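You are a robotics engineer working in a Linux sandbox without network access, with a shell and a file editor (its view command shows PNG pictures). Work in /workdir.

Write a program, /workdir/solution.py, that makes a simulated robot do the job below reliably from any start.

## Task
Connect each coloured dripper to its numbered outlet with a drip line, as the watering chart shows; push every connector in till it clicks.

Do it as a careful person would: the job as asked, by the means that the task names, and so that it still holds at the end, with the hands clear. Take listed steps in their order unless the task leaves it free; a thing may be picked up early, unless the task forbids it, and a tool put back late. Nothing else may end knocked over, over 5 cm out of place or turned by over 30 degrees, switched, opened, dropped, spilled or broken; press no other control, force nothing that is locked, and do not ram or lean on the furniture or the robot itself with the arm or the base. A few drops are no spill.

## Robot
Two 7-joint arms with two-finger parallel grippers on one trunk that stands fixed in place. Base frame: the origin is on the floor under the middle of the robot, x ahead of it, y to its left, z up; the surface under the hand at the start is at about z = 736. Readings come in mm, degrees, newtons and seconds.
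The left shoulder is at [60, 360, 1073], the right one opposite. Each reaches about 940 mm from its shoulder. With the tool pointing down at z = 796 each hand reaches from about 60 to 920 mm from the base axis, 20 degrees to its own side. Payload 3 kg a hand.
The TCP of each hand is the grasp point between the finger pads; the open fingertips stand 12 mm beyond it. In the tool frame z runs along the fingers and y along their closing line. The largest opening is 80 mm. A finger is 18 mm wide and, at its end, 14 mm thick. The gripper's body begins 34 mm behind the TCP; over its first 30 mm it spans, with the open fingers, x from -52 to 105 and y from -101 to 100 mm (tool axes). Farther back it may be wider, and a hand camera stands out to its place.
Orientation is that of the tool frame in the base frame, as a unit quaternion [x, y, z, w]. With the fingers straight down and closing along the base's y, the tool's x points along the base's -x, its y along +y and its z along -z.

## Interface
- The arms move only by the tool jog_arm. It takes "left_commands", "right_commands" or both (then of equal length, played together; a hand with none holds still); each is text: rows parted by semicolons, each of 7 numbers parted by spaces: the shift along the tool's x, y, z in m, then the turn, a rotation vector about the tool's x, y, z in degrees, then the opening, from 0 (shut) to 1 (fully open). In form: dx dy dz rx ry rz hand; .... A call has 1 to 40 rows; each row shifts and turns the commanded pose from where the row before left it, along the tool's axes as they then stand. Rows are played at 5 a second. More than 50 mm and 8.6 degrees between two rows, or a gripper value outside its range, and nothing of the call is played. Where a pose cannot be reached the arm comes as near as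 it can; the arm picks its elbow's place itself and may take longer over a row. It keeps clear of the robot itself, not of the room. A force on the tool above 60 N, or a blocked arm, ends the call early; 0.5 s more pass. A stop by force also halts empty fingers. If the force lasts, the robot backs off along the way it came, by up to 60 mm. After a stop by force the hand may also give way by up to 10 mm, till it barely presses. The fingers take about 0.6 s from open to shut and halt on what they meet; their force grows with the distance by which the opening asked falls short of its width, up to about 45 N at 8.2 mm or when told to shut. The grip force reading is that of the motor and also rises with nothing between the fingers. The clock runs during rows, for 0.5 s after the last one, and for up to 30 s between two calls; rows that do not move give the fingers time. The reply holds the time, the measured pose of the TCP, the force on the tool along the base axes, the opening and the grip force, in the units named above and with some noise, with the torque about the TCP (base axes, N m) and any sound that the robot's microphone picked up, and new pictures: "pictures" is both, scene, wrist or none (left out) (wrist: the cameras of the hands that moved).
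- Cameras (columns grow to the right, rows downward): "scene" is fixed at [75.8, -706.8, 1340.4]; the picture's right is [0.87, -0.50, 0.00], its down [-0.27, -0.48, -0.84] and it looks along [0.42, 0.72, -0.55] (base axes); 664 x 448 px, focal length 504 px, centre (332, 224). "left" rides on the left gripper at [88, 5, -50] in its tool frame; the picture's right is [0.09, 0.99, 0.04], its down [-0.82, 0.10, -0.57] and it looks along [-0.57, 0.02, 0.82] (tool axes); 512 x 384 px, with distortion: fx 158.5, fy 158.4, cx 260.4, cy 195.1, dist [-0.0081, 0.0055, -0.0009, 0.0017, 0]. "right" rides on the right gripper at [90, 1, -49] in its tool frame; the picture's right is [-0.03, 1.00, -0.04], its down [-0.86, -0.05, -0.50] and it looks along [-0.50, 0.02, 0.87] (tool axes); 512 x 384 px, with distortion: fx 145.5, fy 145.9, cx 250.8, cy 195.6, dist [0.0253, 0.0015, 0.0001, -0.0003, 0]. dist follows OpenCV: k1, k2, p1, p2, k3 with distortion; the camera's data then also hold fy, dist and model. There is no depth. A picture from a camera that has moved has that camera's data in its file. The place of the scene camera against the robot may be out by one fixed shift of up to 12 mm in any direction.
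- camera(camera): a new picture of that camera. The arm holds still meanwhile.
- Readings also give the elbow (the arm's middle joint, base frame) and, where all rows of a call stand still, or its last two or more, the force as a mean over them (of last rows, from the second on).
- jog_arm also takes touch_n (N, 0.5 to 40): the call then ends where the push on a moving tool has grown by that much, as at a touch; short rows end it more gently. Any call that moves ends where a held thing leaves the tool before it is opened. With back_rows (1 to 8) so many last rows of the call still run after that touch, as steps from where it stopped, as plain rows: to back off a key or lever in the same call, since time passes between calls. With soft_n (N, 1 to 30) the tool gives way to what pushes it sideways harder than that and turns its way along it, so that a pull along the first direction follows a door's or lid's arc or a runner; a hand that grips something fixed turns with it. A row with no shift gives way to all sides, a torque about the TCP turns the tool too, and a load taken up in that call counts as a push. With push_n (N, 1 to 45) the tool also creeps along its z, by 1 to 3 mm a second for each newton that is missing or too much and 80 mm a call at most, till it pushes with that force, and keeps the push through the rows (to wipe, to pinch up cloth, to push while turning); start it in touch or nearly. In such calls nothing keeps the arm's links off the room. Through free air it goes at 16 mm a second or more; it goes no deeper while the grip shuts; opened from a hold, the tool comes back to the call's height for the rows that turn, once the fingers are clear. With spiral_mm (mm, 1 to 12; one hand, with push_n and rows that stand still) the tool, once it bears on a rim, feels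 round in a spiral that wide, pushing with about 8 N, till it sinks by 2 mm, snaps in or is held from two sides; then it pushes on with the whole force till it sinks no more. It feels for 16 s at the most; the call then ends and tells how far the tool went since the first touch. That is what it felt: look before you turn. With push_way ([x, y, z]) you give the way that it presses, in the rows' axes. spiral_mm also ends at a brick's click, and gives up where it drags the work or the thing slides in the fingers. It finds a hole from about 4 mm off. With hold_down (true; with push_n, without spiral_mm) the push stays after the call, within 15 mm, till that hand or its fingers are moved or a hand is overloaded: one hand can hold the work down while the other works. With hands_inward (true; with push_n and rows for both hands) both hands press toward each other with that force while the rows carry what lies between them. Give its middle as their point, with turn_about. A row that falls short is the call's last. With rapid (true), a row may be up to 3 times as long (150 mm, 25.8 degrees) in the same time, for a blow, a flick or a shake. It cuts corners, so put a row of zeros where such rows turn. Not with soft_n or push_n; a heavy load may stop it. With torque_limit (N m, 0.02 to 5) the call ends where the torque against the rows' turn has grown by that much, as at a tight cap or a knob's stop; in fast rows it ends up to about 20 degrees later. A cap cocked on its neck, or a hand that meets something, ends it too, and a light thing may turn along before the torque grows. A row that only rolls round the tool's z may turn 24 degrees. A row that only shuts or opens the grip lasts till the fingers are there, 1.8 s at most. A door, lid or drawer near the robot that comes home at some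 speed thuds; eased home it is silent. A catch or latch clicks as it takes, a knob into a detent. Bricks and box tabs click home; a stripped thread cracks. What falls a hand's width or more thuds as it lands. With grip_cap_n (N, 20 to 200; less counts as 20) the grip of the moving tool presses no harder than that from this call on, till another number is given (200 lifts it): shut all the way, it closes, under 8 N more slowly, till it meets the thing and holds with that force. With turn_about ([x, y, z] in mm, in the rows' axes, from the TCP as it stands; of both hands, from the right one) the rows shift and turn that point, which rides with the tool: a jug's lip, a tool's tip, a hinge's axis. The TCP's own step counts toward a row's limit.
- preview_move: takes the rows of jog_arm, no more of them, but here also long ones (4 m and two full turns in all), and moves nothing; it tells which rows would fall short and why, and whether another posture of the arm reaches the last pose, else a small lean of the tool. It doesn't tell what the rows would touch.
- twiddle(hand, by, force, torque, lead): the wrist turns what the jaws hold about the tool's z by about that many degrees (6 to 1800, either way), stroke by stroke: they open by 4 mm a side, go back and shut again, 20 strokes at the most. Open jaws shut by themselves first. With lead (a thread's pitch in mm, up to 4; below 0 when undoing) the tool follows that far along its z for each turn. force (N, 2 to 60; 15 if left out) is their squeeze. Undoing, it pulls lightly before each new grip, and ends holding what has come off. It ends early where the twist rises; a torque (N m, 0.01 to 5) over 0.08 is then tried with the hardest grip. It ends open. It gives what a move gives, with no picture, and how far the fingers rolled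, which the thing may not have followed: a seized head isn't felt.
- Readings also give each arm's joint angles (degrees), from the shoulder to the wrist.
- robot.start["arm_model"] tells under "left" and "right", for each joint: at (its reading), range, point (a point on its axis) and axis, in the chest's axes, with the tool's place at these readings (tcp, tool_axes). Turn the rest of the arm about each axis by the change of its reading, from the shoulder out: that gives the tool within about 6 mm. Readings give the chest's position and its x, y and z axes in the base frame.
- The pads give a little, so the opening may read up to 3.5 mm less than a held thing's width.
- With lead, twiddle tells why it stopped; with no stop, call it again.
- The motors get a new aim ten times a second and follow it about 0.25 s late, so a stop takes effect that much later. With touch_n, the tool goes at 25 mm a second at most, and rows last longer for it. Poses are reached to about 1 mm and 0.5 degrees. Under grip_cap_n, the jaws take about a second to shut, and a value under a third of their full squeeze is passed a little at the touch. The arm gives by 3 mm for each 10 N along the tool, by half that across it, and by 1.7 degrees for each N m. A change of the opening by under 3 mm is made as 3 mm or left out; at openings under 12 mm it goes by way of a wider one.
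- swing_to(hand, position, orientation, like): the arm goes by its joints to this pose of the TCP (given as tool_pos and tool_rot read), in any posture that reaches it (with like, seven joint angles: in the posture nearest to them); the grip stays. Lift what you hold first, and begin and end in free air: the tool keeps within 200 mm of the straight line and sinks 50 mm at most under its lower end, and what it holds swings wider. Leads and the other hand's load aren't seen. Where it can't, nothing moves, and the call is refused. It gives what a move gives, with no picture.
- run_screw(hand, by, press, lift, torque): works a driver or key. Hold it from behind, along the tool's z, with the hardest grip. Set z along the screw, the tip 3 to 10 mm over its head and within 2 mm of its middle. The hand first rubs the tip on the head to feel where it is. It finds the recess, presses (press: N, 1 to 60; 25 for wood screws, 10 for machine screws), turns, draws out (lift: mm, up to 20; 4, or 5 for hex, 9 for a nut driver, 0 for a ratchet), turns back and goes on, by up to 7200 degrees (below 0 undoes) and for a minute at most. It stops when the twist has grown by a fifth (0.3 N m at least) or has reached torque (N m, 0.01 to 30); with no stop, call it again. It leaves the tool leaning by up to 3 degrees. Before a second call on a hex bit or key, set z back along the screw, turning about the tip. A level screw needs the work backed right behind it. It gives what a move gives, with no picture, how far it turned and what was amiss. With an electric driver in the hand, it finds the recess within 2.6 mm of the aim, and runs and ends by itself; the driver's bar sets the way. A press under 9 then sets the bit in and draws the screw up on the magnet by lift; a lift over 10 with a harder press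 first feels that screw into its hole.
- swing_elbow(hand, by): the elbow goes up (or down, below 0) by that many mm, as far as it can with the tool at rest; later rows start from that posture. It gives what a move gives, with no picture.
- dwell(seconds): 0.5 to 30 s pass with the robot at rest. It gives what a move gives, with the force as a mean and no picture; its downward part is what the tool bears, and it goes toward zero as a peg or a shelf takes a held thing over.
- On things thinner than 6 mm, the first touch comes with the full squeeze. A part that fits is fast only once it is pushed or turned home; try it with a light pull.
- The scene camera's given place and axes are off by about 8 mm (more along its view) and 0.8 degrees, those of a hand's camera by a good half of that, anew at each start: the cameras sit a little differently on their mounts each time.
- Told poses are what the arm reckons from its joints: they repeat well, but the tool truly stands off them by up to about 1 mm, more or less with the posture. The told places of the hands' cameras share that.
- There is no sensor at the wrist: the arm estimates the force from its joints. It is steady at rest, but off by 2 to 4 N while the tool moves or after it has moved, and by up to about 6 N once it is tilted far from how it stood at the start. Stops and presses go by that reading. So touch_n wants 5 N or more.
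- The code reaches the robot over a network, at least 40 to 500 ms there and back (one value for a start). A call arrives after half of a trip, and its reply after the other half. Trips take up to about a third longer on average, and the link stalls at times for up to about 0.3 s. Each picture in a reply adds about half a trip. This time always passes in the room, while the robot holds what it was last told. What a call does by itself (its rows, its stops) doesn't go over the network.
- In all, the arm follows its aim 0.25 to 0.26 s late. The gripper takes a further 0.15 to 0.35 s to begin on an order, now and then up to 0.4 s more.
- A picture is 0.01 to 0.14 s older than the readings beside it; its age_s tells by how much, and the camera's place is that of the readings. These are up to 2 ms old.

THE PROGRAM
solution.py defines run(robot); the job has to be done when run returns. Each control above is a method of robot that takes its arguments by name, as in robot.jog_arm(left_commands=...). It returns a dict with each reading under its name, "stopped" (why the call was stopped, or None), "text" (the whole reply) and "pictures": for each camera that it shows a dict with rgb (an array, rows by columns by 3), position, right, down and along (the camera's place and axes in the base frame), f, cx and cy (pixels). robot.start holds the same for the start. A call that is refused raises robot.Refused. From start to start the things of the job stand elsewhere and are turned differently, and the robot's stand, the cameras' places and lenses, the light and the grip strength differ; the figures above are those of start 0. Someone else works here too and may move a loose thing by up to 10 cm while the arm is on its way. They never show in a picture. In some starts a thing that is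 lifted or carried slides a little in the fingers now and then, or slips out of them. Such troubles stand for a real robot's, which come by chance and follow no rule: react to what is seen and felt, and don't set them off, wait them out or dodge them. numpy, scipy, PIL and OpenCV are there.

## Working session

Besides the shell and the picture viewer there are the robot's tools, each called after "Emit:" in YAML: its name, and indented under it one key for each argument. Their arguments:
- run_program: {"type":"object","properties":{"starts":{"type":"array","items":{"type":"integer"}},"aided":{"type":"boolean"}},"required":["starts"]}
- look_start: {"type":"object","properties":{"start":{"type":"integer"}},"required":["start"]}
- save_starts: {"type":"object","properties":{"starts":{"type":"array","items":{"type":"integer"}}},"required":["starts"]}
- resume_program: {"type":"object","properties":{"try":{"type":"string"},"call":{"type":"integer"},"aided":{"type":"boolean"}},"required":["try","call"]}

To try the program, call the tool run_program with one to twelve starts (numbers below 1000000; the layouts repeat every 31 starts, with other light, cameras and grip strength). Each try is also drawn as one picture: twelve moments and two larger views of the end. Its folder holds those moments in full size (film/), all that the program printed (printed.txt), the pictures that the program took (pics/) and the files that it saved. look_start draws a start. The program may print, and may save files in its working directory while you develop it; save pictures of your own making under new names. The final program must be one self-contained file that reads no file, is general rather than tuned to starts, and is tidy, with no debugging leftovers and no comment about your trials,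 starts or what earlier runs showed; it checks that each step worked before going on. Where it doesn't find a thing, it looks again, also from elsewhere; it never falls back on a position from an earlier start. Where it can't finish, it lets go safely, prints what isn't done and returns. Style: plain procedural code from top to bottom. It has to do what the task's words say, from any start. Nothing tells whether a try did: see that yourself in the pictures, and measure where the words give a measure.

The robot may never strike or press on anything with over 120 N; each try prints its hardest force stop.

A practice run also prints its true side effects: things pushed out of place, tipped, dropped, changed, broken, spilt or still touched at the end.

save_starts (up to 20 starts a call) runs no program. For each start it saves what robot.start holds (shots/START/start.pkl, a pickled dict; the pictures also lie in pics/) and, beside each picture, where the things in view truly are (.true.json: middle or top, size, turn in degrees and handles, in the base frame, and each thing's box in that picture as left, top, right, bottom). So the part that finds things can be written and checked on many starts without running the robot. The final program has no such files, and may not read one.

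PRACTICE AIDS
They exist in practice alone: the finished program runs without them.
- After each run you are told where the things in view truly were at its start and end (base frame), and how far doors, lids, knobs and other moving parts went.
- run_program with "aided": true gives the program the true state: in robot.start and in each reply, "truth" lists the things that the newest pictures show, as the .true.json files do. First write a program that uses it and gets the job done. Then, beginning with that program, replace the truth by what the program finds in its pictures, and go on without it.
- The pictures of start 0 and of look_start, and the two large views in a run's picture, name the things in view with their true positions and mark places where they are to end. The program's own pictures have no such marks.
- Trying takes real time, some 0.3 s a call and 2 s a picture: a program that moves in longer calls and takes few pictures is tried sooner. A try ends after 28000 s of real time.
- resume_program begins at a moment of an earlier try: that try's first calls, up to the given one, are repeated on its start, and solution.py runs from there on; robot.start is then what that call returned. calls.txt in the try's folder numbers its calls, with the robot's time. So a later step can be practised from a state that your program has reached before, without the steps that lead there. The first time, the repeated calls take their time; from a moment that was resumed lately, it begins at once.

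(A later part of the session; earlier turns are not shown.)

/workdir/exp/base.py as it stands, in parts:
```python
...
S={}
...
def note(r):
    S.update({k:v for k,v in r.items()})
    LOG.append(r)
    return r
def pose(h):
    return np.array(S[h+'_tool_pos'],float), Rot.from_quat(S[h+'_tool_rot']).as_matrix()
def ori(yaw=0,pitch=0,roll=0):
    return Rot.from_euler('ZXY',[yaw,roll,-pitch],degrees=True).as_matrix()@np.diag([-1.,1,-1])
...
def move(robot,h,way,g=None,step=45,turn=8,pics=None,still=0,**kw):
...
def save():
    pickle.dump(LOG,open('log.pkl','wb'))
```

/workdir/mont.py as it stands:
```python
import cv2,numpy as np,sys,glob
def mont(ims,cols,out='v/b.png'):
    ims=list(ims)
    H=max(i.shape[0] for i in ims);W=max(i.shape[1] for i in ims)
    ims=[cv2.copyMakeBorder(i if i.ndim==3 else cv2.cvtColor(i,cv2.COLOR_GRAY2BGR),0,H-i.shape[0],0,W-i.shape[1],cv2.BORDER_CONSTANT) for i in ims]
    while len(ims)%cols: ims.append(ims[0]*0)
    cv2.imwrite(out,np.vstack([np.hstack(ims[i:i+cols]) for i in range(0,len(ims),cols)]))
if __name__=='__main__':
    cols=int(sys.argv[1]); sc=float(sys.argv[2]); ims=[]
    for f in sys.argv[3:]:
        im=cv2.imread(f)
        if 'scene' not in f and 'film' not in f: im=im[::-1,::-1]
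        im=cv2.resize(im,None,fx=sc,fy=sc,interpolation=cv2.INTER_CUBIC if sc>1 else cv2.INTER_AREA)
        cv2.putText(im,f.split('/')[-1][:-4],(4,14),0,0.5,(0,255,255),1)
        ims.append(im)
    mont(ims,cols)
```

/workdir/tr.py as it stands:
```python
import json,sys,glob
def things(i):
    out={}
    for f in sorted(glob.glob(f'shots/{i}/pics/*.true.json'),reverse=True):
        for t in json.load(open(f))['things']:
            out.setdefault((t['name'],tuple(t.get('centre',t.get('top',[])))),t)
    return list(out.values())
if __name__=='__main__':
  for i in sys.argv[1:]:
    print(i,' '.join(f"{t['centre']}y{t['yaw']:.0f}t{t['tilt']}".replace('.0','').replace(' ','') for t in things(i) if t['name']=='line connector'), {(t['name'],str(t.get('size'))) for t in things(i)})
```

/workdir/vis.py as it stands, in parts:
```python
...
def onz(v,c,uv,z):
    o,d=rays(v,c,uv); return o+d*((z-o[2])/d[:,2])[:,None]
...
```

Emit:
run_program:
  starts: [0]
  aided: true

```text
start 0: the program ran to its end; ended at 104 s after 50 calls; force stops 0; side effects: none; picture: runs/006_start0/film.png
truly, at the start (base frame, mm): drip line middle [349.0, 41.0, 737.0]; line connector middle [338.0, 303.0, 744.0], turned -8.0 degrees; line connector middle [400.0, -221.0, 744.0], turned -178.0 degrees; drip line middle [430.0, -89.0, 738.0]; line connector middle [382.0, 171.0, 744.0], turned -1.0 degrees; line connector middle [405.0, -347.0, 744.0], turned 158.0 degrees; drip line middle [546.0, -66.0, 738.0]; line connector middle [569.0, 202.0, 744.0], turned -4.0 degrees; line connector middle [538.0, -336.0, 744.0], turned -178.0 degrees; drip line middle [493.0, -152.0, 740.0]; line connector middle [465.0, 110.0, 744.0], turned 21.0 degrees;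 line connector middle [480.0, -418.0, 744.0], turned -170.0 degrees; drip line middle [526.0, 3.0, 742.0]; line connector middle [504.0, 253.0, 744.0], turned 30.0 degrees; line connector middle [499.0, -250.0, 744.0], turned -6.0 degrees; potted aster middle [710.0, 249.0, 824.0], turned -108.0 degrees
truly, at the end (base frame, mm): drip line middle [367.0, -25.0, 691.0]; line connector middle [275.0, -18.0, 476.0], turned 12.0 degrees; line connector middle [590.0, -37.0, 776.0], turned -76.0 degrees; drip line middle [443.0, -32.0, 745.0]; line connector middle [368.0, 224.0, 744.0], turned 8.0 degrees; line connector middle [591.0, -221.0, 775.0], turned -103.0 degrees; drip line middle [546.0, -66.0, 739.0]; line connector middle [569.0, 202.0, 744.0], turned -4.0 degrees; line connector middle [538.0, -336.0, 744.0], turned -177.0 degrees; drip line middle [486.0, -149.0, 740.0]; line connector middle [467.0, 119.0, 744.0], turned 10.0 degrees; line connector middle [481.0, -418.0, 744.0], turned -173.0 degrees; drip line middle [526.0, 30.0, 745.0]; line connector middle [506.0, 269.0, 744.0], turned 33.0 degrees; line connector middle [585.0, -117.0, 775.0], turned 102.0 degrees; potted aster middle [711.0, -221.0, 838.0], turned -29.0 degrees
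6.5, 152.2, 61.2, 26.2, 73.9]
right t 54.6 err [-0.3 -0.5 -0.6] 0.2 F [-1.6, -1.0, -0.7] q [92.5, 39.6, -49.5, 149.8, 66.6, 24.2, 70.3]
grip 14.6 44.8 []
right t 57.8 err [-0.4  0.1 -0.3] 0.2 F [0.5, -1.3, -0.8] q [106.0, 33.3, -65.9, 154.5, 53.5, 28.4, 79.0]
right t 61.8 err [0.5 0.5 2.1] 0.7 F [-0.7, 0.9, -1.9] q [75.1, 37.0, -35.3, 125.0, 41.1, 20.4, 8.8]
right t 64.0 err [-0.9 -0.1 -0.6] 0.4 F [0.0, -1.8, 0.3] q [69.4, 43.1, -34.0, 115.8, 39.7, 24.5, 8.4]
    64.0 [576.1 -34.3 783.9] [0.0, -1.8, 0.3] [0.23, -0.01, -0.02] 14.6 45.6 [] [([576.0, -35.0, 777.0], -88.0, 90)]
    69.3 [590.1 -36.2 783. ] [-6.8, -1.2, 1.3] [0.08, -0.4, 0.05] 14.6 44.7 ['the right tool went since the first touch: [11.0, -2.5, -0.3]', 'heard: snap', 'stopped in row 10 (right hand): it sank and bears again, or is held from two sides; the commanded pose is now the measured one'] [([590.0, -37.0, 776.0], -75.0, 88)]
    70.6 [590.1 -36.2 783. ] [-6.7, -0.9, 1.0] [0.06, -0.38, 0.04] 14.6 44.9 [] [([590.0, -37.0, 776.0], -75.0, 88)]
    72.3 [590.1 -36.1 783.1] [-2.1, -0.4, -1.3] [0.07, -0.32, 0.04] 27.6 0.1 [] [([590.0, -37.0, 776.0], -76.0, 88)]
right t 75.1 err [ 1.4  0.  -1.1] 0.4 F [-1.8, -1.7, -2.3] q [87.5, 14.6, -59.6, 141.5, 19.9, 23.6, 12.1]
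right t 79.7 err [ 1.2 -1.1  0.6] 0.6 F [-1.2, -1.0, -1.0] q [104.4, 29.7, -85.9, 160.3, 44.6, 31.8, 88.0]
right t 81.0 err [0.  0.1 0.2] 0.2 F [0.1, -1.8, -0.2] q [76.5, 31.5, -54.1, 156.0, 57.3, 22.0, 80.6]
right t 83.0 err [ 0.   0.3 -0.6] 0.1 F [-1.2, -1.2, -0.7] q [69.5, 34.7, -45.9, 153.5, 63.7, 19.8, 76.1]
grip 14.6 44.7 []
right t 86.4 err [ 0.3 -0.5  0.3] 0.2 F [-3.7, -0.8, 0.0] q [86.7, 27.8, -66.6, 158.6, 48.4, 24.8, 86.4]
right t 91.2 err [-0.8  0.6 -0.3] 0.4 F [-0.4, -0.9, -1.6] q [42.1, 23.9, -18.9, 142.5, 30.7, 6.5, -5.3]
right t 93.5 err [-0.1 -0.2 -0.3] 0.3 F [-0.5, -1.0, -1.5] q [38.7, 29.9, -18.0, 133.6, 30.2, 9.8, -5.5]
    93.5 [ 574.9 -220.   782.7] [-0.5, -1.0, -1.5] [0.2, 0.07, 0.01] 14.6 45.2 [] [([576.0, -220.0, 776.0], -107.0, 93)]
    98.7 [ 589.2 -220.8  781.8] [-26.7, -7.3, 4.2] [0.17, -0.02, 0.01] 14.6 44.9 [] [([590.0, -221.0, 775.0], -102.0, 92)]
    99.9 [ 590.9 -221.   781.8] [-22.4, -7.0, 2.9] [0.18, 0.0, 0.04] 14.6 45.1 ['heard: snap'] [([591.0, -221.0, 775.0], -103.0, 92)]
    101.6 [ 590.8 -221.1  781.9] [-1.0, -2.9, -0.4] [0.21, -0.07, 0.11] 27.6 0.1 [] [([591.0, -221.0, 775.0], -103.0, 92)]
right t 103.8 err [ 4.2 -0.1 -0.3] 1.0 F [0.2, -0.5, -0.4] q [51.5, 10.2, -29.3, 123.6, 14.4, 70.8, 14.0]
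```

```bash
cd /workdir; head -38 runs/006_start0/printed.txt; python3 mont.py 3 1 $(ls runs/006_start0/pics/*scene.png | grep -v 000_ | head -12); cp v/b.png v/a.png;  python3 mont.py 4 0.95 $(ls runs/006_start0/pics/*right.png | grep -v 000_ | sed -n '1,8p;12,13p;17,21p;28,32p')
```

```text
left t 1.6 err [-0.4 -0.5 -0.8] 0.6 F [0.6, -0.3, -1.2] q [6.0, -13.4, 1.5, 134.1, 2.9, 78.5, 6.3]
right t 5.1 err [ 0.1 -0.2  0.1] 0.1 F [-0.8, -1.1, -0.6] q [29.0, 10.9, -13.3, 144.5, -15.4, 28.3, 117.8]
right t 6.5 err [ 0.1  0.  -0.6] 0.1 F [-0.2, -2.5, -1.7] q [34.5, 23.5, -17.6, 142.7, -8.9, 17.8, 114.7]
right t 8.4 err [0.3 0.  1.7] 0.3 F [-3.1, -1.7, 2.9] q [39.8, 28.1, -21.0, 142.0, 1.1, 14.5, 107.5]
grip 14.6 45.3 []
right t 11.7 err [-0.1  0.4 -0.4] 0.4 F [-0.3, 0.0, -1.3] q [50.8, 20.6, -31.8, 143.8, 3.7, 21.9, 104.6]
right t 15.6 err [0.7 0.1 0. ] 0.6 F [-0.4, -2.6, -0.3] q [32.9, 25.5, -6.1, 135.8, -13.5, 10.0, 41.1]
right t 17.8 err [-0.6  0.  -0.6] 0.3 F [-2.2, -1.1, -1.1] q [28.2, 30.9, -3.2, 127.9, -11.7, 12.5, 36.6]
    17.8 [ 571.4 -116.3  782.4] [-2.2, -1.1, -1.1] [0.02, -0.23, 0.19] 14.6 45.1 [] [([572.0, -116.0, 775.0], 102.0, 92)]
    19.2 [ 573.4 -116.1  782.7] [-0.9, -0.9, -2.9] [0.01, -0.1, 0.12] 14.6 44.3 [] [([574.0, -116.0, 775.0], 102.0, 92)]
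    20.4 [ 574.9 -115.9  782.6] [-0.9, -0.7, -3.2] [0.0, -0.11, 0.13] 14.6 45.1 [] [([575.0, -116.0, 775.0], 102.0, 92)]
    21.8 [ 576.2 -116.5  782.7] [0.3, -1.5, -2.7] [0.12, 0.03, 0.08] 14.6 45.0 [] [([577.0, -117.0, 775.0], 102.0, 92)]
    23.1 [ 577.5 -116.1  782.5] [0.8, -1.1, -2.6] [0.12, 0.09, 0.05] 14.6 44.8 [] [([578.0, -116.0, 775.0], 102.0, 92)]
    24.4 [ 579.  -115.7  782.7] [0.3, -1.0, -1.8] [0.04, 0.07, 0.02] 14.6 45.2 [] [([579.0, -116.0, 775.0], 102.0, 92)]
    25.7 [ 580.5 -116.   782.6] [-1.9, -2.7, -1.8] [0.04, 0.0, 0.03] 14.6 44.7 [] [([581.0, -116.0, 775.0], 102.0, 92)]
    27.0 [ 581.3 -115.8  782.6] [-5.0, -3.0, -1.1] [0.1, 0.06, 0.04] 14.6 45.4 [] [([582.0, -116.0, 775.0], 102.0, 92)]
    28.3 [ 581.3 -115.8  782.6] [-6.8, -3.3, -0.3] [0.09, 0.06, 0.03] 14.6 45.1 [] [([582.0, -116.0, 775.0], 101.0, 92)]
    29.6 [ 581.7 -116.   782.7] [-10.5, -4.5, 1.0] [0.04, 0.08, -0.01] 14.6 45.0 [] [([582.0, -116.0, 775.0], 101.0, 92)]
    30.9 [ 582.4 -116.4  782.9] [-14.1, -5.7, 2.3] [0.0, 0.07, -0.05] 14.6 44.6 [] [([583.0, -116.0, 775.0], 100.0, 92)]
    32.2 [ 584.4 -116.4  782.5] [-13.2, -4.8, 4.0] [-0.03, 0.06, -0.08] 14.6 44.7 [] [([585.0, -116.0, 775.0], 101.0, 92)]
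    33.6 [ 584.4 -116.4  782.6] [-16.9, -4.8, 3.8] [-0.03, 0.1, -0.07] 14.6 45.3 [] [([585.0, -117.0, 775.0], 100.0, 92)]
    34.9 [ 585.1 -116.5  782.8] [-20.4, -5.9, 6.0] [-0.06, 0.07, -0.09] 14.6 45.4 [] [([585.0, -117.0, 775.0], 101.0, 92)]
    36.1 [ 585.1 -116.5  782.8] [-24.2, -5.6, 7.0] [-0.05, 0.08, -0.09] 14.6 44.8 [] [([585.0, -117.0, 775.0], 100.0, 92)]
    37.5 [ 585.2 -116.5  782.8] [-22.0, -6.2, 6.4] [-0.05, 0.08, -0.09] 14.6 44.8 [] [([585.0, -117.0, 775.0], 100.0, 92)]
    38.8 [ 585.2 -116.5  782.7] [-18.0, -4.9, 5.1] [-0.05, 0.08, -0.08] 14.6 45.2 [] [([585.0, -117.0, 775.0], 101.0, 92)]
    40.1 [ 585.2 -116.5  782.7] [-14.9, -5.2, 2.6] [-0.04, 0.09, -0.08] 14.6 44.6 [] [([585.0, -117.0, 775.0], 101.0, 92)]
    41.3 [ 585.2 -116.5  782.7] [-11.0, -4.0, 1.2] [-0.04, 0.08, -0.06] 14.6 45.5 [] [([585.0, -117.0, 775.0], 102.0, 92)]
    43.0 [ 585.2 -116.6  782.7] [-0.6, -1.6, -1.7] [-0.01, 0.06, -0.02] 27.6 0.1 [] [([585.0, -117.0, 775.0], 102.0, 92)]
right t 45.6 err [ 4.5  1.3 -0.4] 0.4 F [-1.0, 0.0, -1.4] q [26.0, 7.2, -1.6, 141.5, -10.1, 22.5, 33.8]
right t 50.5 err [ 0.5 -1.  -0.5] 0.3 F [0.2, -2.4, -2.1] q [119.1, 33.3, -81.5, 156.3, 48.2, 34.5, 81.2]
right t 52.6 err [-1.1 -0.6  0.8] 0.2 F [-1.7, -1.1, -1.1] q [98.4, 36.7, -56.5, 152.2, 61.2, 26.2, 73.9]
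right t 54.6 err [-0.3 -0.5 -0.6] 0.2 F [-1.6, -1.0, -0.7] q [92.5, 39.6, -49.5, 149.8, 66.6, 24.2, 70.3]
grip 14.6 44.8 []
right t 57.8 err [-0.4  0.1 -0.3] 0.2 F [0.5, -1.3, -0.8] q [106.0, 33.3, -65.9, 154.5, 53.5, 28.4, 79.0]
right t 61.8 err [0.5 0.5 2.1] 0.7 F [-0.7, 0.9, -1.9] q [75.1, 37.0, -35.3, 125.0, 41.1, 20.4, 8.8]
right t 64.0 err [-0.9 -0.1 -0.6] 0.4 F [0.0, -1.8, 0.3] q [69.4, 43.1, -34.0, 115.8, 39.7, 24.5, 8.4]
    64.0 [576.1 -34.3 783.9] [0.0, -1.8, 0.3] [0.23, -0.01, -0.02] 14.6 45.6 [] [([576.0, -35.0, 777.0], -88.0, 90)]
    69.3 [590.1 -36.2 783. ] [-6.8, -1.2, 1.3] [0.08, -0.4, 0.05] 14.6 44.7 ['the right tool went since the first touch: [11.0, -2.5, -0.3]', 'heard: snap', 'stopped in row 10 (right hand): it sank and bears again, or is held from two sides; the commanded pose is now the measured one'] [([590.0, -37.0, 776.0], -75.0, 88)]
```

View /workdir/v/a.png

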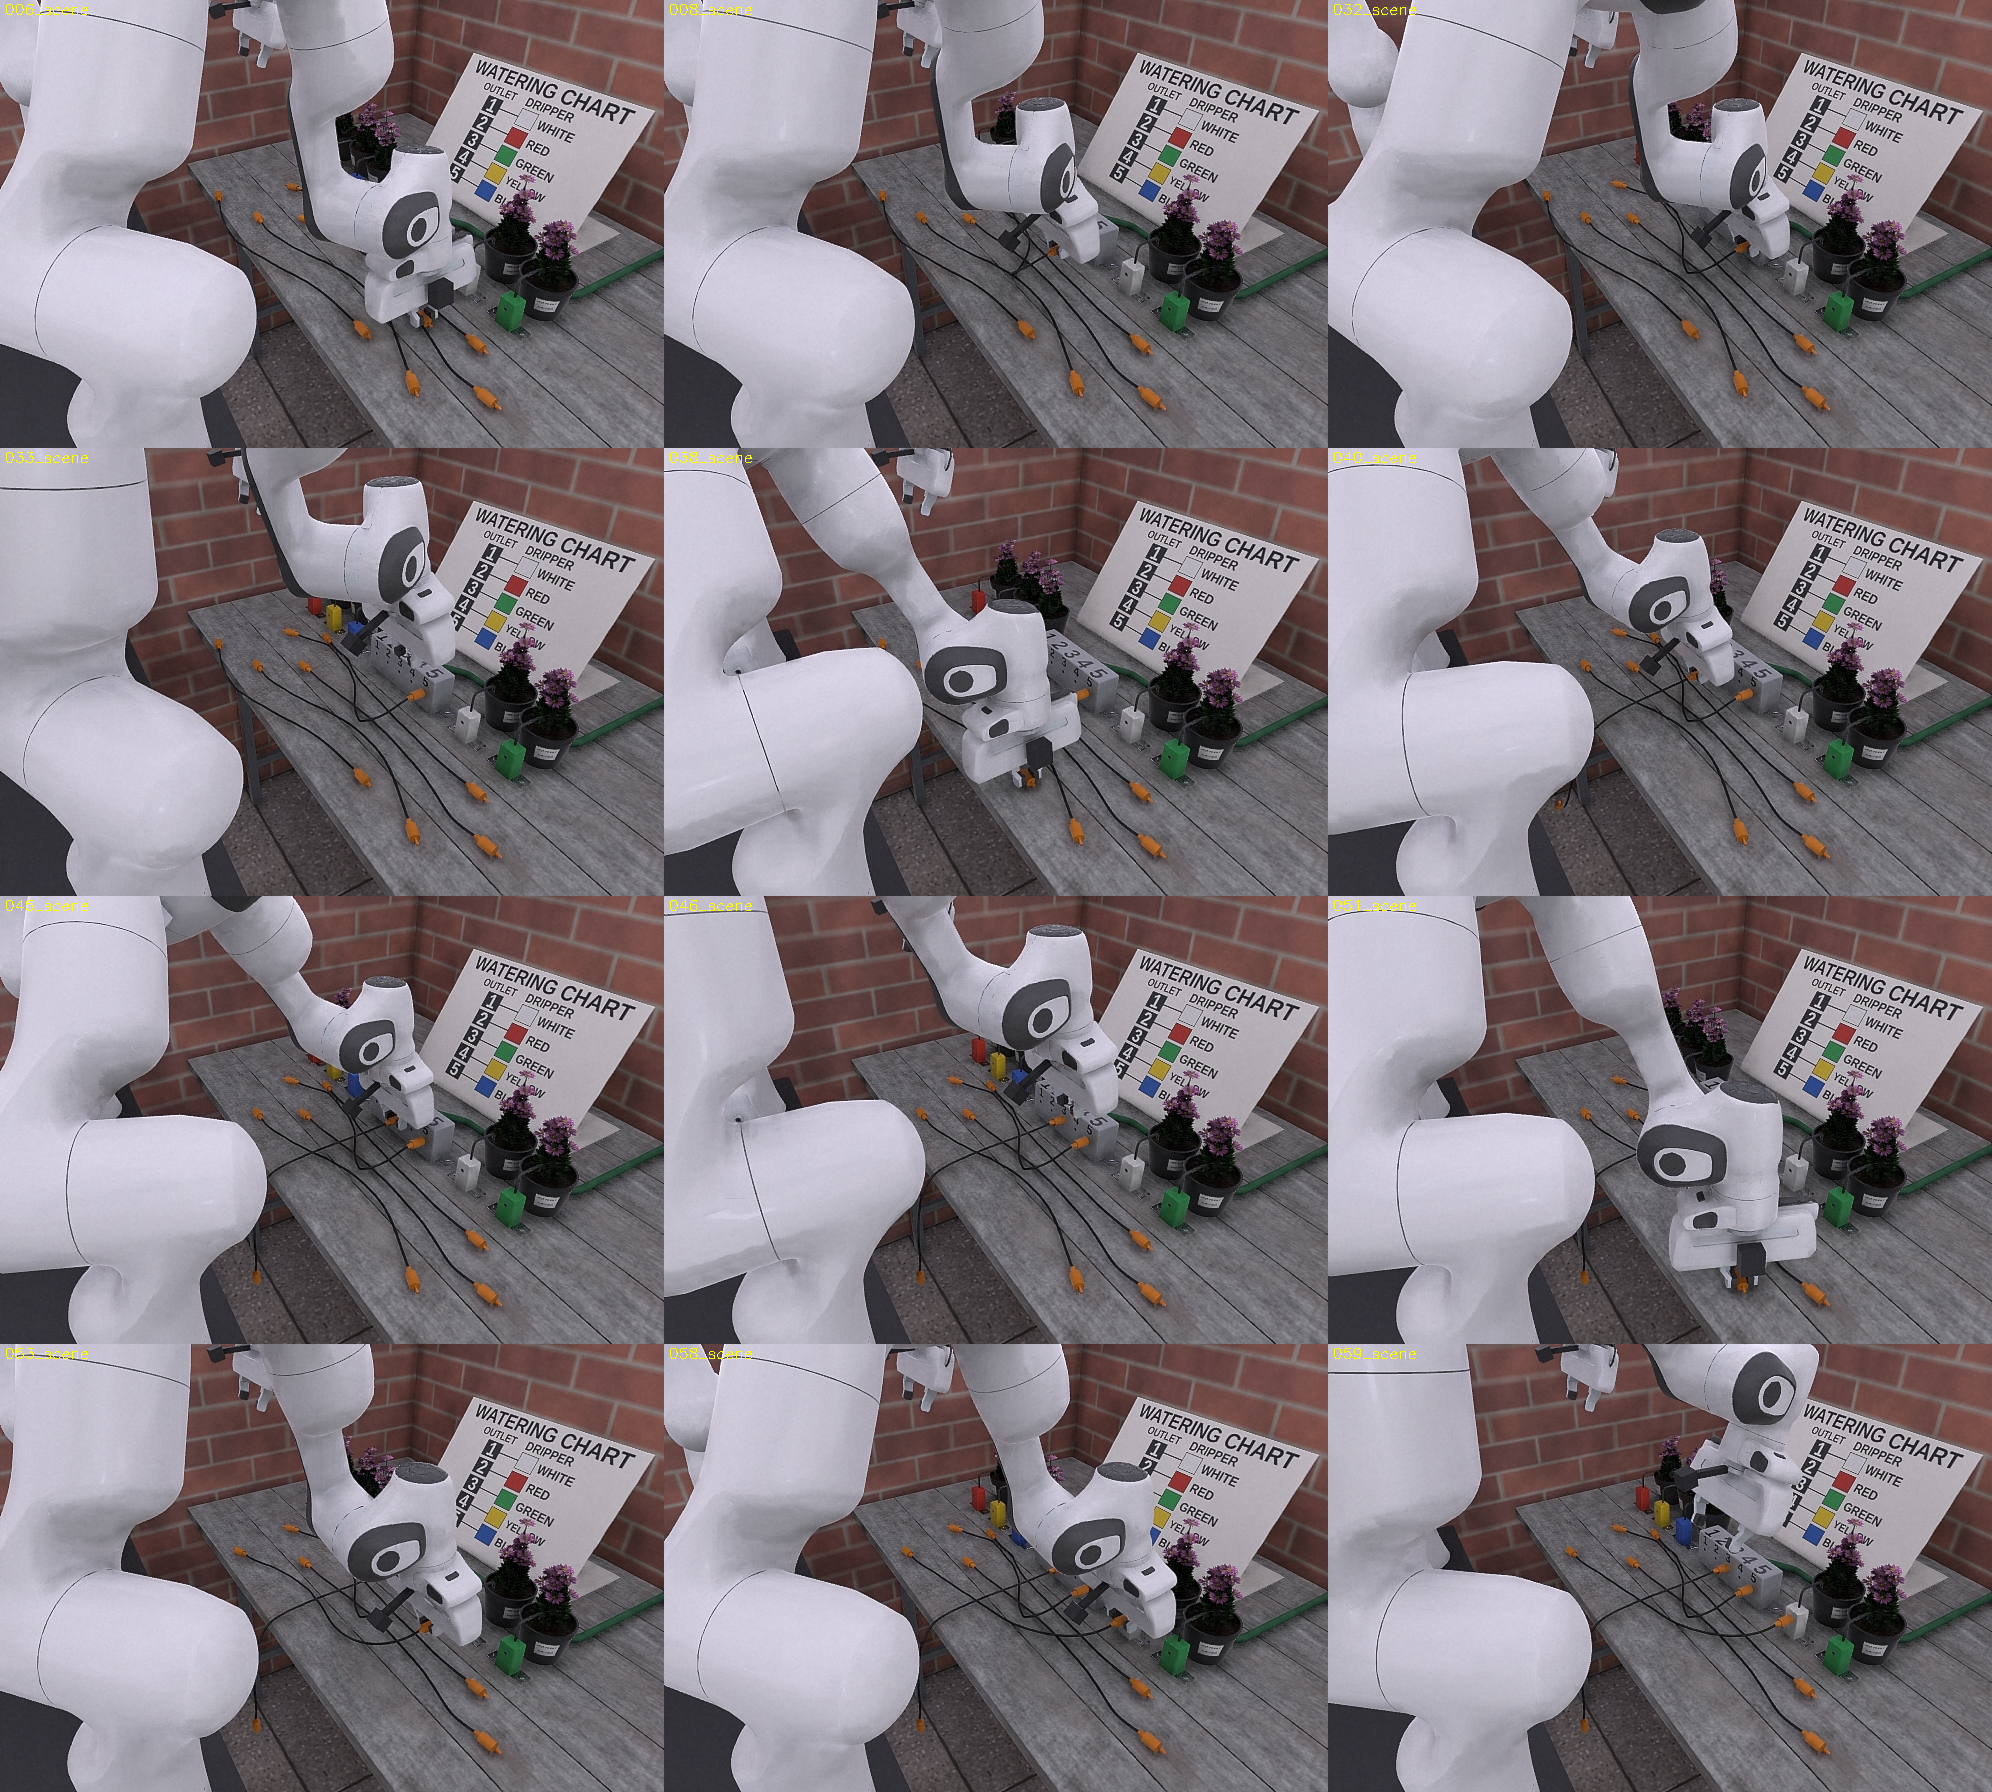

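View /workdir/v/b.png

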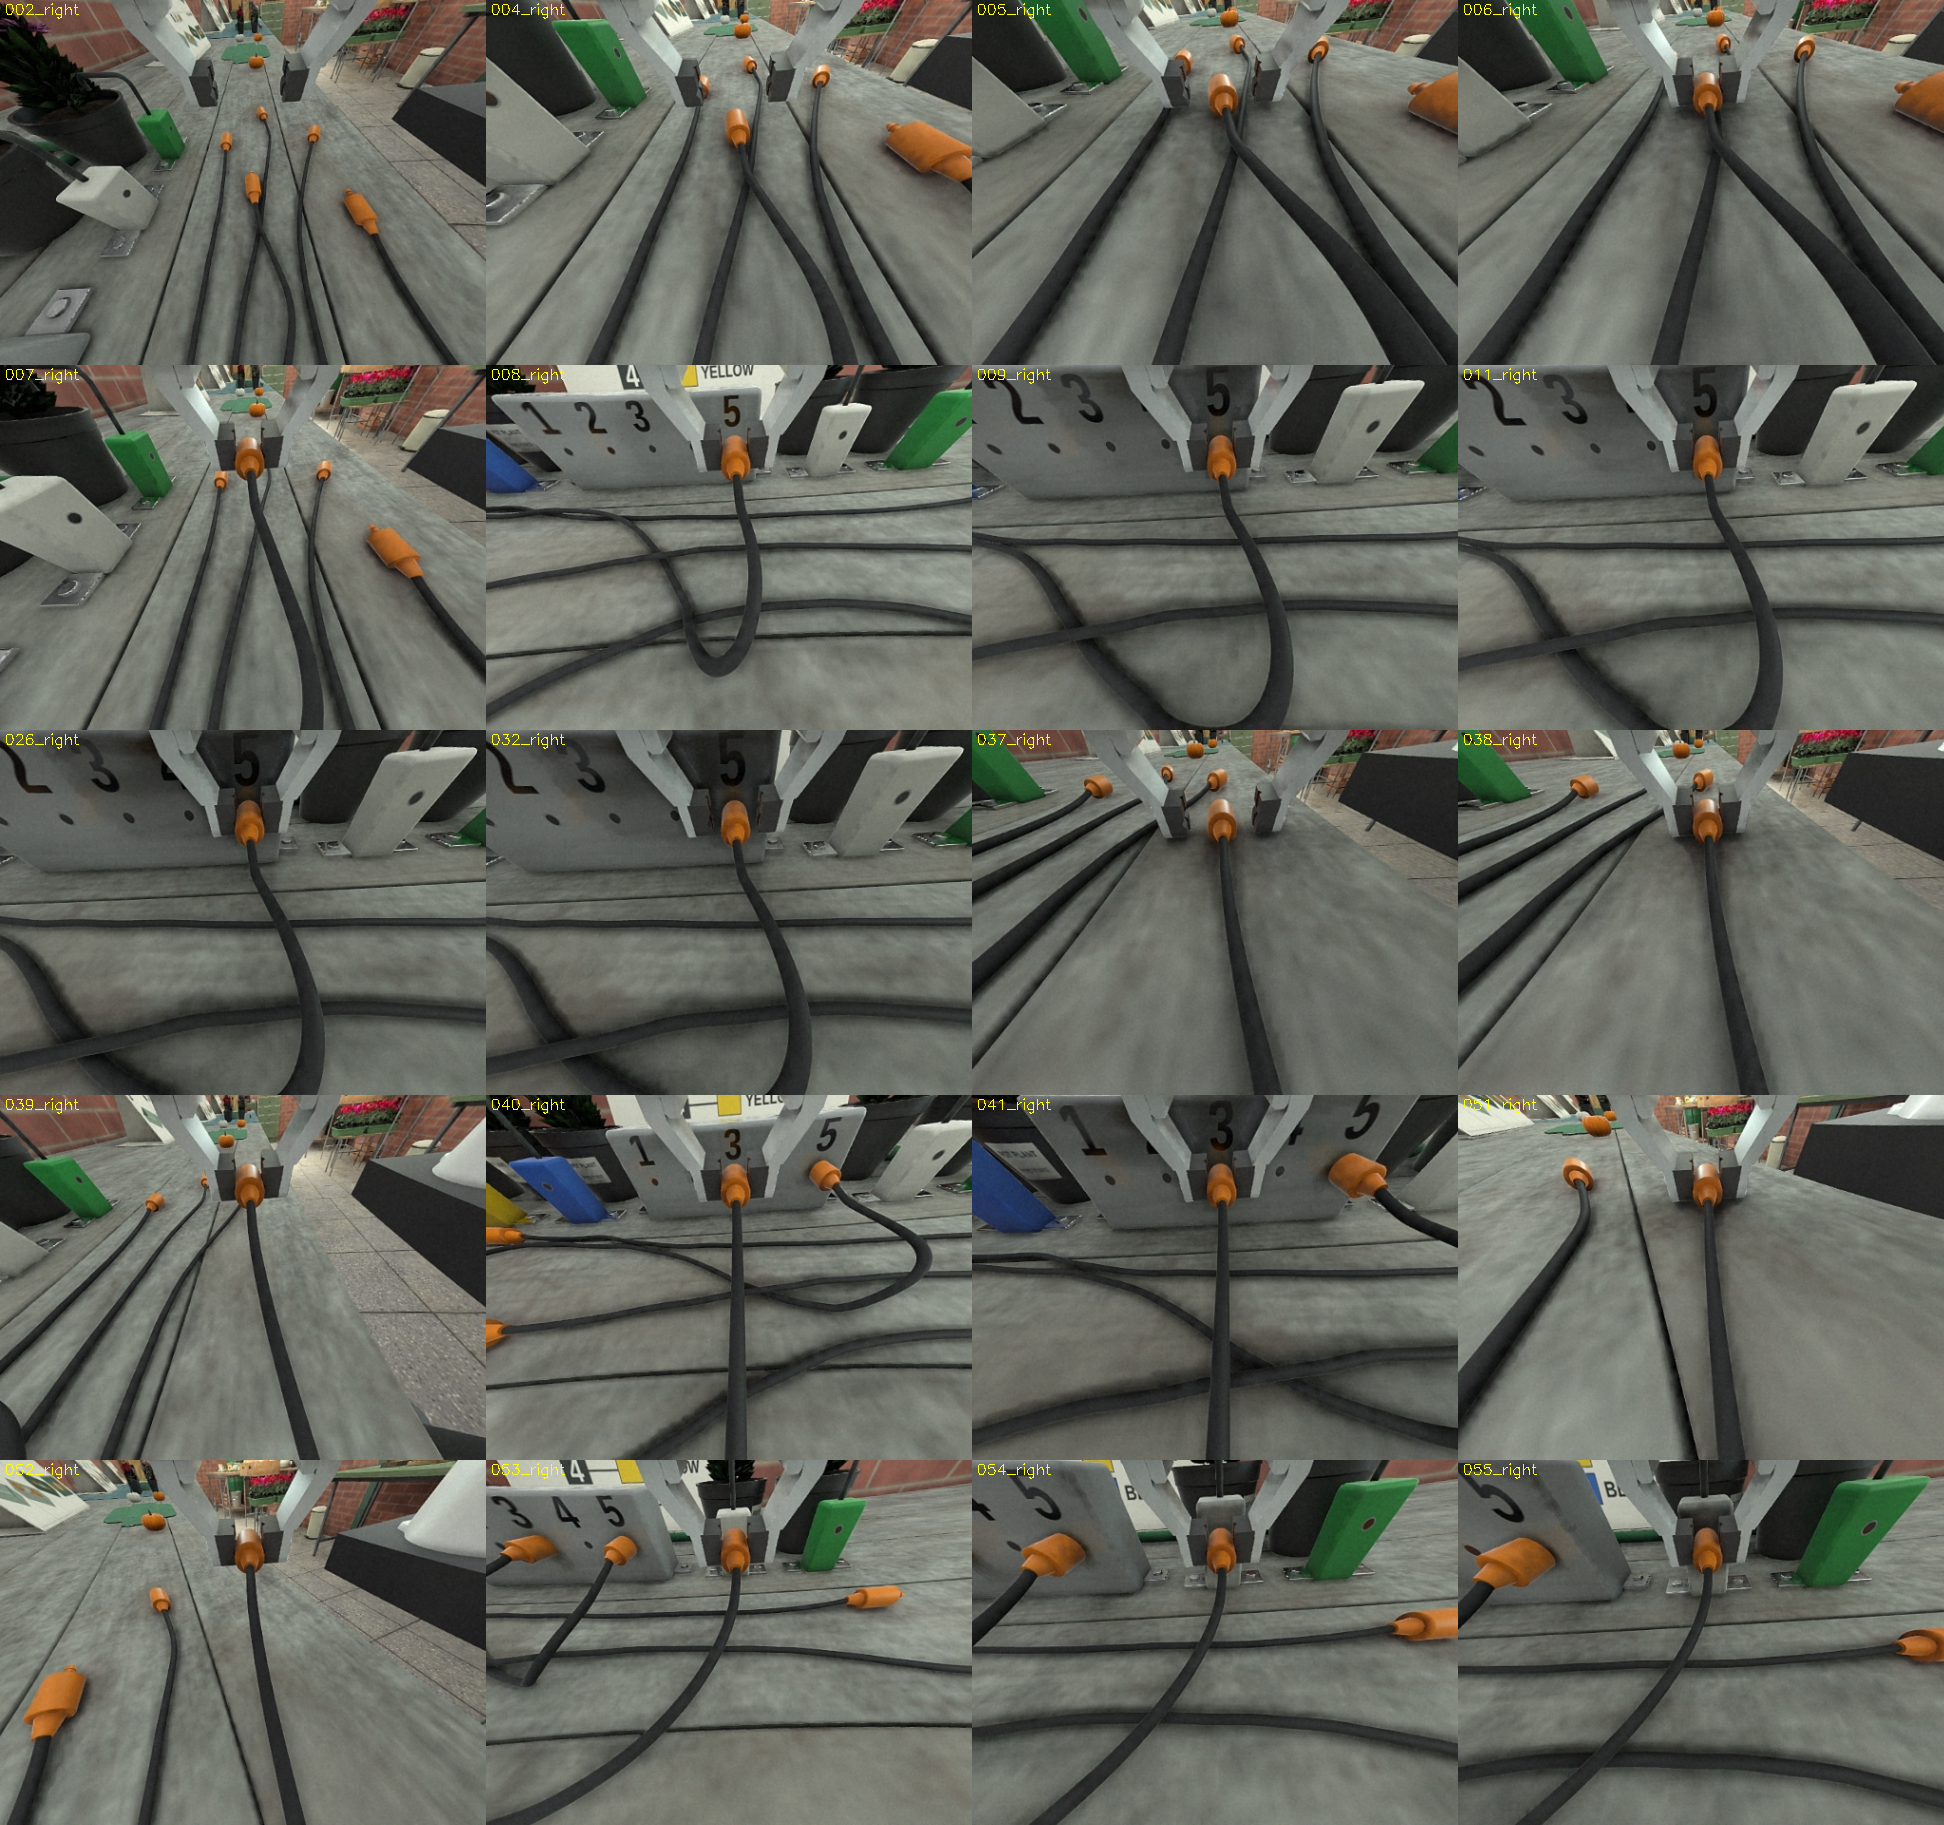

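```bash
cd /workdir; cat > t3.py <<'E'
from vis import *
from mont import mont
from tr import things
import itertools,os
HUES={'red':0,'yellow':51,'green':135,'blue':222}
def balanced(rgb):
    f=rgb.astype(np.float32); mid=f[20:190,130:380].reshape(-1,3)
    g=np.median(mid/(mid.mean(1,keepdims=True)+1e-3),0)
    return f/g/255
def blobs(v):
    hsv=cv2.cvtColor(cv2.GaussianBlur(balanced(v['rgb']),(0,0),1),cv2.COLOR_RGB2HSV); out=[]
    for name,h in HUES.items():
        m=(np.abs((hsv[...,0]-h+180)%360-180)<(12 if name in('red','yellow') else 25))&(hsv[...,1]>(.6 if name=='red' else .5))&(hsv[...,2]>.15)
        n,lab,st,ce=cv2.connectedComponentsWithStats(m.astype(np.uint8))
        for k in range(1,n):
            p=onz(v,np.zeros(6),ce[k],775)[0]; dep=(p-v['position'])@v['along']
            a=st[k,4]*(dep/v['f'])**2*dep/np.linalg.norm(p-v['position'])
            if dep>0 and 500<a<4500 and 400<p[0]<950 and abs(p[1])<600: out.append((name,p[:2],a))
    return out
ims=[];FR={}
for i in sorted(map(int,os.listdir('shots'))):
    d=pickle.load(open(f'shots/{i}/start.pkl','rb'))
    B=blobs(d['pictures']['left'])+blobs(d['pictures']['right'])
    best=None
    for a,b in itertools.combinations(B,2):
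        u=a[1]-b[1]; L=np.linalg.norm(u)
        if L<400 or abs(u[0])>.5*L: continue
        n=np.array([u[1],-u[0]])/L
        ins=[x for x in B if abs((x[1]-a[1])@n)<20]
        sc=(len({x[0] for x in ins}),len(ins))
        if best is None or sc>best[0]: best=(sc,ins)
    if best is None: print(i,'none',[(x[0],x[1].round()) for x in B]); continue
    P={k:np.mean([x[1] for x in best[1] if x[0]==k],0) for k in {x[0] for x in best[1]}}
    Y={'red':385,'yellow':285,'blue':185,'green':-285}
    A=np.polyfit([Y[k] for k in P],np.array(list(P.values())),1); u=A[0]/np.linalg.norm(A[0]); n=np.array([u[1],-u[0]]); o=A[1]-15*n
    FR[i]=(o,n,u)
    cs=[t for t in things(i) if t['name']=='line connector']
    print(i,best[0],o.round(),round(np.degrees(np.arctan2(n[1],n[0]))),round(np.linalg.norm(A[0]),2),np.median([t['centre'][2] for t in cs])-8,' '.join(f"{-(t['centre'][:2]-o)@n:.0f}/{(t['centre'][:2]-o)@u:.0f}" for t in cs))
pickle.dump(FR,open('frames.pkl','wb'))
E
python3 t3.py
```

```text
0 (4, 7) [599. -39.] 0 1.01 736.0 260/344 200/-181 216/212 196/-307 29/242 63/-296 134/150 121/-378 94/293 101/-210
1 (4, 7) [581. -12.] 3 0.99 732.0 218/378 238/-162 172/161 207/-373 126/387 163/-145 77/262 149/-267 34/336 68/-201
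2 (4, 6) [593.  65.] 7 1.0 732.0 140/409 41/-105 188/342 169/-167 53/367 127/-152 148/289 109/-234 9/272 41/-264
3 (4, 4) [513. -31.] 2 1.0 738.0 207/349 235/-174 220/210 191/-286 108/470 32/-52 58/276 84/-264 75/375 95/-166
4 none [('red', array([500., 375.])), ('yellow', array([507., 273.])), ('blue', array([519., 171.])), ('blue', array([770.,  20.])), ('red', array([946., 115.])), ('yellow', array([813.,  52.])), ('green', array([872.,  80.])), ('blue', array([510., 175.])), ('blue', array([766.,  30.]))]
5 (4, 4) [551. -46.] -1 1.0 738.0 193/404 160/-133 96/183 39/-349 87/-67 24/274 82/-259 20/357 21/-176
6 (4, 5) [606. -10.] 5 1.0 733.0 164/316 197/-203 162/180 189/-361 140/339 142/-203 62/162 -2/-370 1/399 82/-134
7 (4, 8) [586.  59.] 5 0.96 731.0 187/400 181/-100 173/152 71/-380 86/466 95/-73 146/203 54/-293 76/336 59/-201
8 (4, 7) [643. -69.] -14 1.0 747.0 254/369 237/-163 167/231 249/-282 206/316 183/-209 57/216 29/-319 160/367 105/-167
9 (2, 2) [1074. -448.] 23 2.14 734.0 135/982 327/517 217/827 499/386 117/882 397/445 65/716 370/274 43/884 293/411
10 (4, 5) [601. 114.] 9 1.01 749.0 263/386 213/-152 189/284 172/-257 39/436 143/-66 25/288 91/-222 20/405 85/-132
11 (4, 6) [590.  36.] 9 1.0 742.0 227/437 252/-95 53/204 178/-299 209/327 183/-212 170/174 27/-333 108/297 96/-241
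12 (3, 3) [591.  23.] 6 0.99 736.0 204/286 174/-226 159/286 130/-253 100/455 10/-79 7/294 19/-209 109/290 62/-232
13 (3, 6) [565.  29.] 10 0.96 736.0 119/461 250/-64 175/318 237/-211 108/345 97/-164 39/161 -43/-347 89/296 69/-245
14 (4, 7) [676. -59.] -9 0.98 736.0 247/317 243/-209 192/213 187/-322 160/387 232/-133 92/259 150/-273 49/312 35/-225
15 (4, 6) [563.  49.] 2 0.98 735.0 96/402 232/-102 153/373 155/-164 81/429 131/-80 20/304 101/-214 19/371 9/-164
16 (4, 4) [567.  52.] 10 1.0 732.0 196/435 223/-67 44/172 129/-360 111/351 165/-180 15/176 72/-300 81/406 151/-112
18 none [('red', array([651., 276.])), ('yellow', array([637., 181.])), ('yellow', array([879., -62.])), ('green', array([ 949., -108.])), ('blue', array([626.,  86.])), ('yellow', array([620., 123.])), ('yellow', array([876.,   4.])), ('blue', array([613.,  54.])), ('blue', array([810., -38.]))]
19 (3, 5) [555.  86.] 11 0.95 734.0 208/368 219/-161 170/221 196/-320 170/424 155/-104 88/246 183/-285 13/316 75/-207
20 none [('yellow', array([504., 213.])), ('yellow', array([ 810., -148.])), ('green', array([ 894., -191.])), ('blue', array([508., 111.])), ('blue', array([ 743., -114.])), ('red', array([920., -22.])), ('yellow', array([506., 190.])), ('yellow', array([785., -78.])), ('green', array([844., -53.])), ('blue', array([508.,  99.])), ('blue', array([737., -97.]))]
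21 (4, 7) [643. -58.] -12 0.99 743.0 179/336 217/-178 183/234 221/-257 140/382 153/-159 99/276 56/-250 54/402 29/-130
22 (4, 7) [600. -46.] -10 0.99 746.0 165/441 187/-11 41/175 74/-349 213/299 151/-227 32/276 43/-253 127/349 22/-178
23 (4, 6) [563. -36.] 4 0.99 734.0 188/368 197/-173 213/151 162/-378 151/276 190/-210 68/236 73/-261 57/304 30/-232
24 (4, 4) [557. -62.] -6 1.0 747.0 70/421 246/-84 178/271 197/-269 135/398 96/-141 25/182 172/-329 60/304 37/-235
25 (4, 5) [583.  18.] 6 1.0 733.0 158/357 245/-131 236/253 207/-258 71/436 145/-97 13/138 77/-387 69/260 146/-270
26 (4, 4) [507. -15.] -1 1.01 745.0 264/378 251/-155 176/208 170/-333 125/412 34/-117 120/312 119/-204 43/307 51/-193
27 (2, 3) [ 890. -503.] 20 2.03 731.0 176/934 304/434 201/775 525/371 146/846 390/391 103/717 386/279 39/793 293/330
28 none [('red', array([ 933., -209.])), ('yellow', array([502., 246.])), ('yellow', array([775., -79.])), ('green', array([ 842., -135.])), ('blue', array([504., 142.])), ('blue', array([724., -36.])), ('yellow', array([786.,  26.])), ('green', array([865.,  69.])), ('blue', array([502., 139.])), ('blue', array([726.,  -6.]))]
29 (4, 6) [587. -72.] -11 1.02 744.0 215/426 248/-109 41/181 139/-342 53/483 21/-58 102/215 43/-310 56/384 307/-35
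30 none [('yellow', array([507., 349.])), ('yellow', array([827.,  18.])), ('green', array([899., -29.])), ('blue', array([518., 254.])), ('blue', array([769.,  56.])), ('yellow', array([827.,  81.])), ('blue', array([519., 236.])), ('blue', array([768.,  55.]))]
31 (4, 7) [596. -31.] 1 0.97 736.0 249/332 205/-181 210/205 209/-294 25/234 62/-304 139/133 115/-382 88/281 101/-216
32 (4, 6) [573. -11.] 3 0.96 732.0 208/378 231/-163 164/160 203/-374 115/384 156/-146 79/251 136/-271 31/334 59/-202
48 (4, 7) [592. -73.] -6 1.01 747.0 158/354 244/-149 170/230 207/-285 98/284 31/-240 75/202 140/-278 12/392 83/-145
51 (4, 6) [496. -74.] 1 0.99 736.0 209/381 215/-144 -98/-22 92/-378 94/453 25/-81 152/222 26/-300 17/399 108/-121
62 (4, 8) [597. -37.] 0 0.97 736.0 255/340 203/-181 214/210 207/-297 26/239 64/-298 141/140 116/-378 92/286 105/-215
82 (4, 5) [489. -64.] 1 0.98 736.0 205/-153 -100/-31 88/-388 87/443 18/-91 148/211 21/-313 10/388 104/-131
1000 (4, 6) [649. -73.] -14 1.01 747.0 261/368 236/-167 176/232 247/-285 211/319 187/-207 55/218 32/-318 167/367 110/-166
5000 (4, 6) [698. -65.] -8 1.0 734.0 195/447 115/-48 184/272 200/-252 128/370 142/-149 -2/255 31/-282 63/410 32/-125
```

```bash
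cd /workdir; cat > exp/e3.py <<'E'
def run(robot):
    note(robot.start)
    try:
        h='right'
        move(robot,'left',[([450,300,1050],ori(0,-20))],g=0)
        move(robot,h,[([520,-90,830],ori())],g=0)
        for pitch,z in ((0,760),(0,768),(0,774),(0,782),(10,760),(20,760)):
            R=ori(0,pitch)
            move(robot,h,[([535,-90,790],R),([540,-90,z],R)])
            r=move(robot,h,[([600,-90,z],R)],step=2,touch_n=6)
            print('PROBE',pitch,z,pose(h)[0],S[h+'_wrist_force'],S[h+'_moment'])
            move(robot,h,[([540,-90,z],R)])
        move(robot,h,[([450,-90,830],ori())])
        for z in (760,774):
            R=ori(90,0)
            move(robot,h,[([480,-60,800],R),([485,-60,z],R)])
            r=move(robot,h,[([530,-60,z],R)],step=2,touch_n=6)
            print('PROBEY',z,pose(h)[0],S[h+'_wrist_force'],S[h+'_moment'])
            move(robot,h,[([480,-60,z],R)])
        move(robot,h,[([450,-90,860],ori(45)),([520,-560,860],ori())])
        for pitch,roll in ((0,0),(10,0),(20,0),(30,0),(38,0),(0,10),(0,20),(0,28),(-40,0)):
            R=ori(0,pitch,roll)
            move(robot,h,[([520,-560,800],R),([520,-560,790 if pitch>25 else 770],R)])
            r=move(robot,h,[([520,-560,740],R)],step=1.5,touch_n=6)
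            print('PROBEZ',pitch,roll,pose(h)[0],S[h+'_wrist_force'],S[h+'_moment'])
            move(robot,h,[([520,-560,800],R)])
        move(robot,h,[([450,-400,900],ori()),([450,-80,920],ori())],g=0)
        move(robot,'left',[([450,200,1000],ori(-90,30)),([450,90,965],ori(-90,52))],g=80,pics='wrist',still=1)
        move(robot,'left',[([450,130,965],ori(-90,52))],g=80)
        move(robot,h,[([450,20,920],ori(90))],g=16)
        note(robot.camera(camera='left'))
    finally: save()
E
cat exp/base.py exp/e3.py > solution.py
```

```text
(no output)
```

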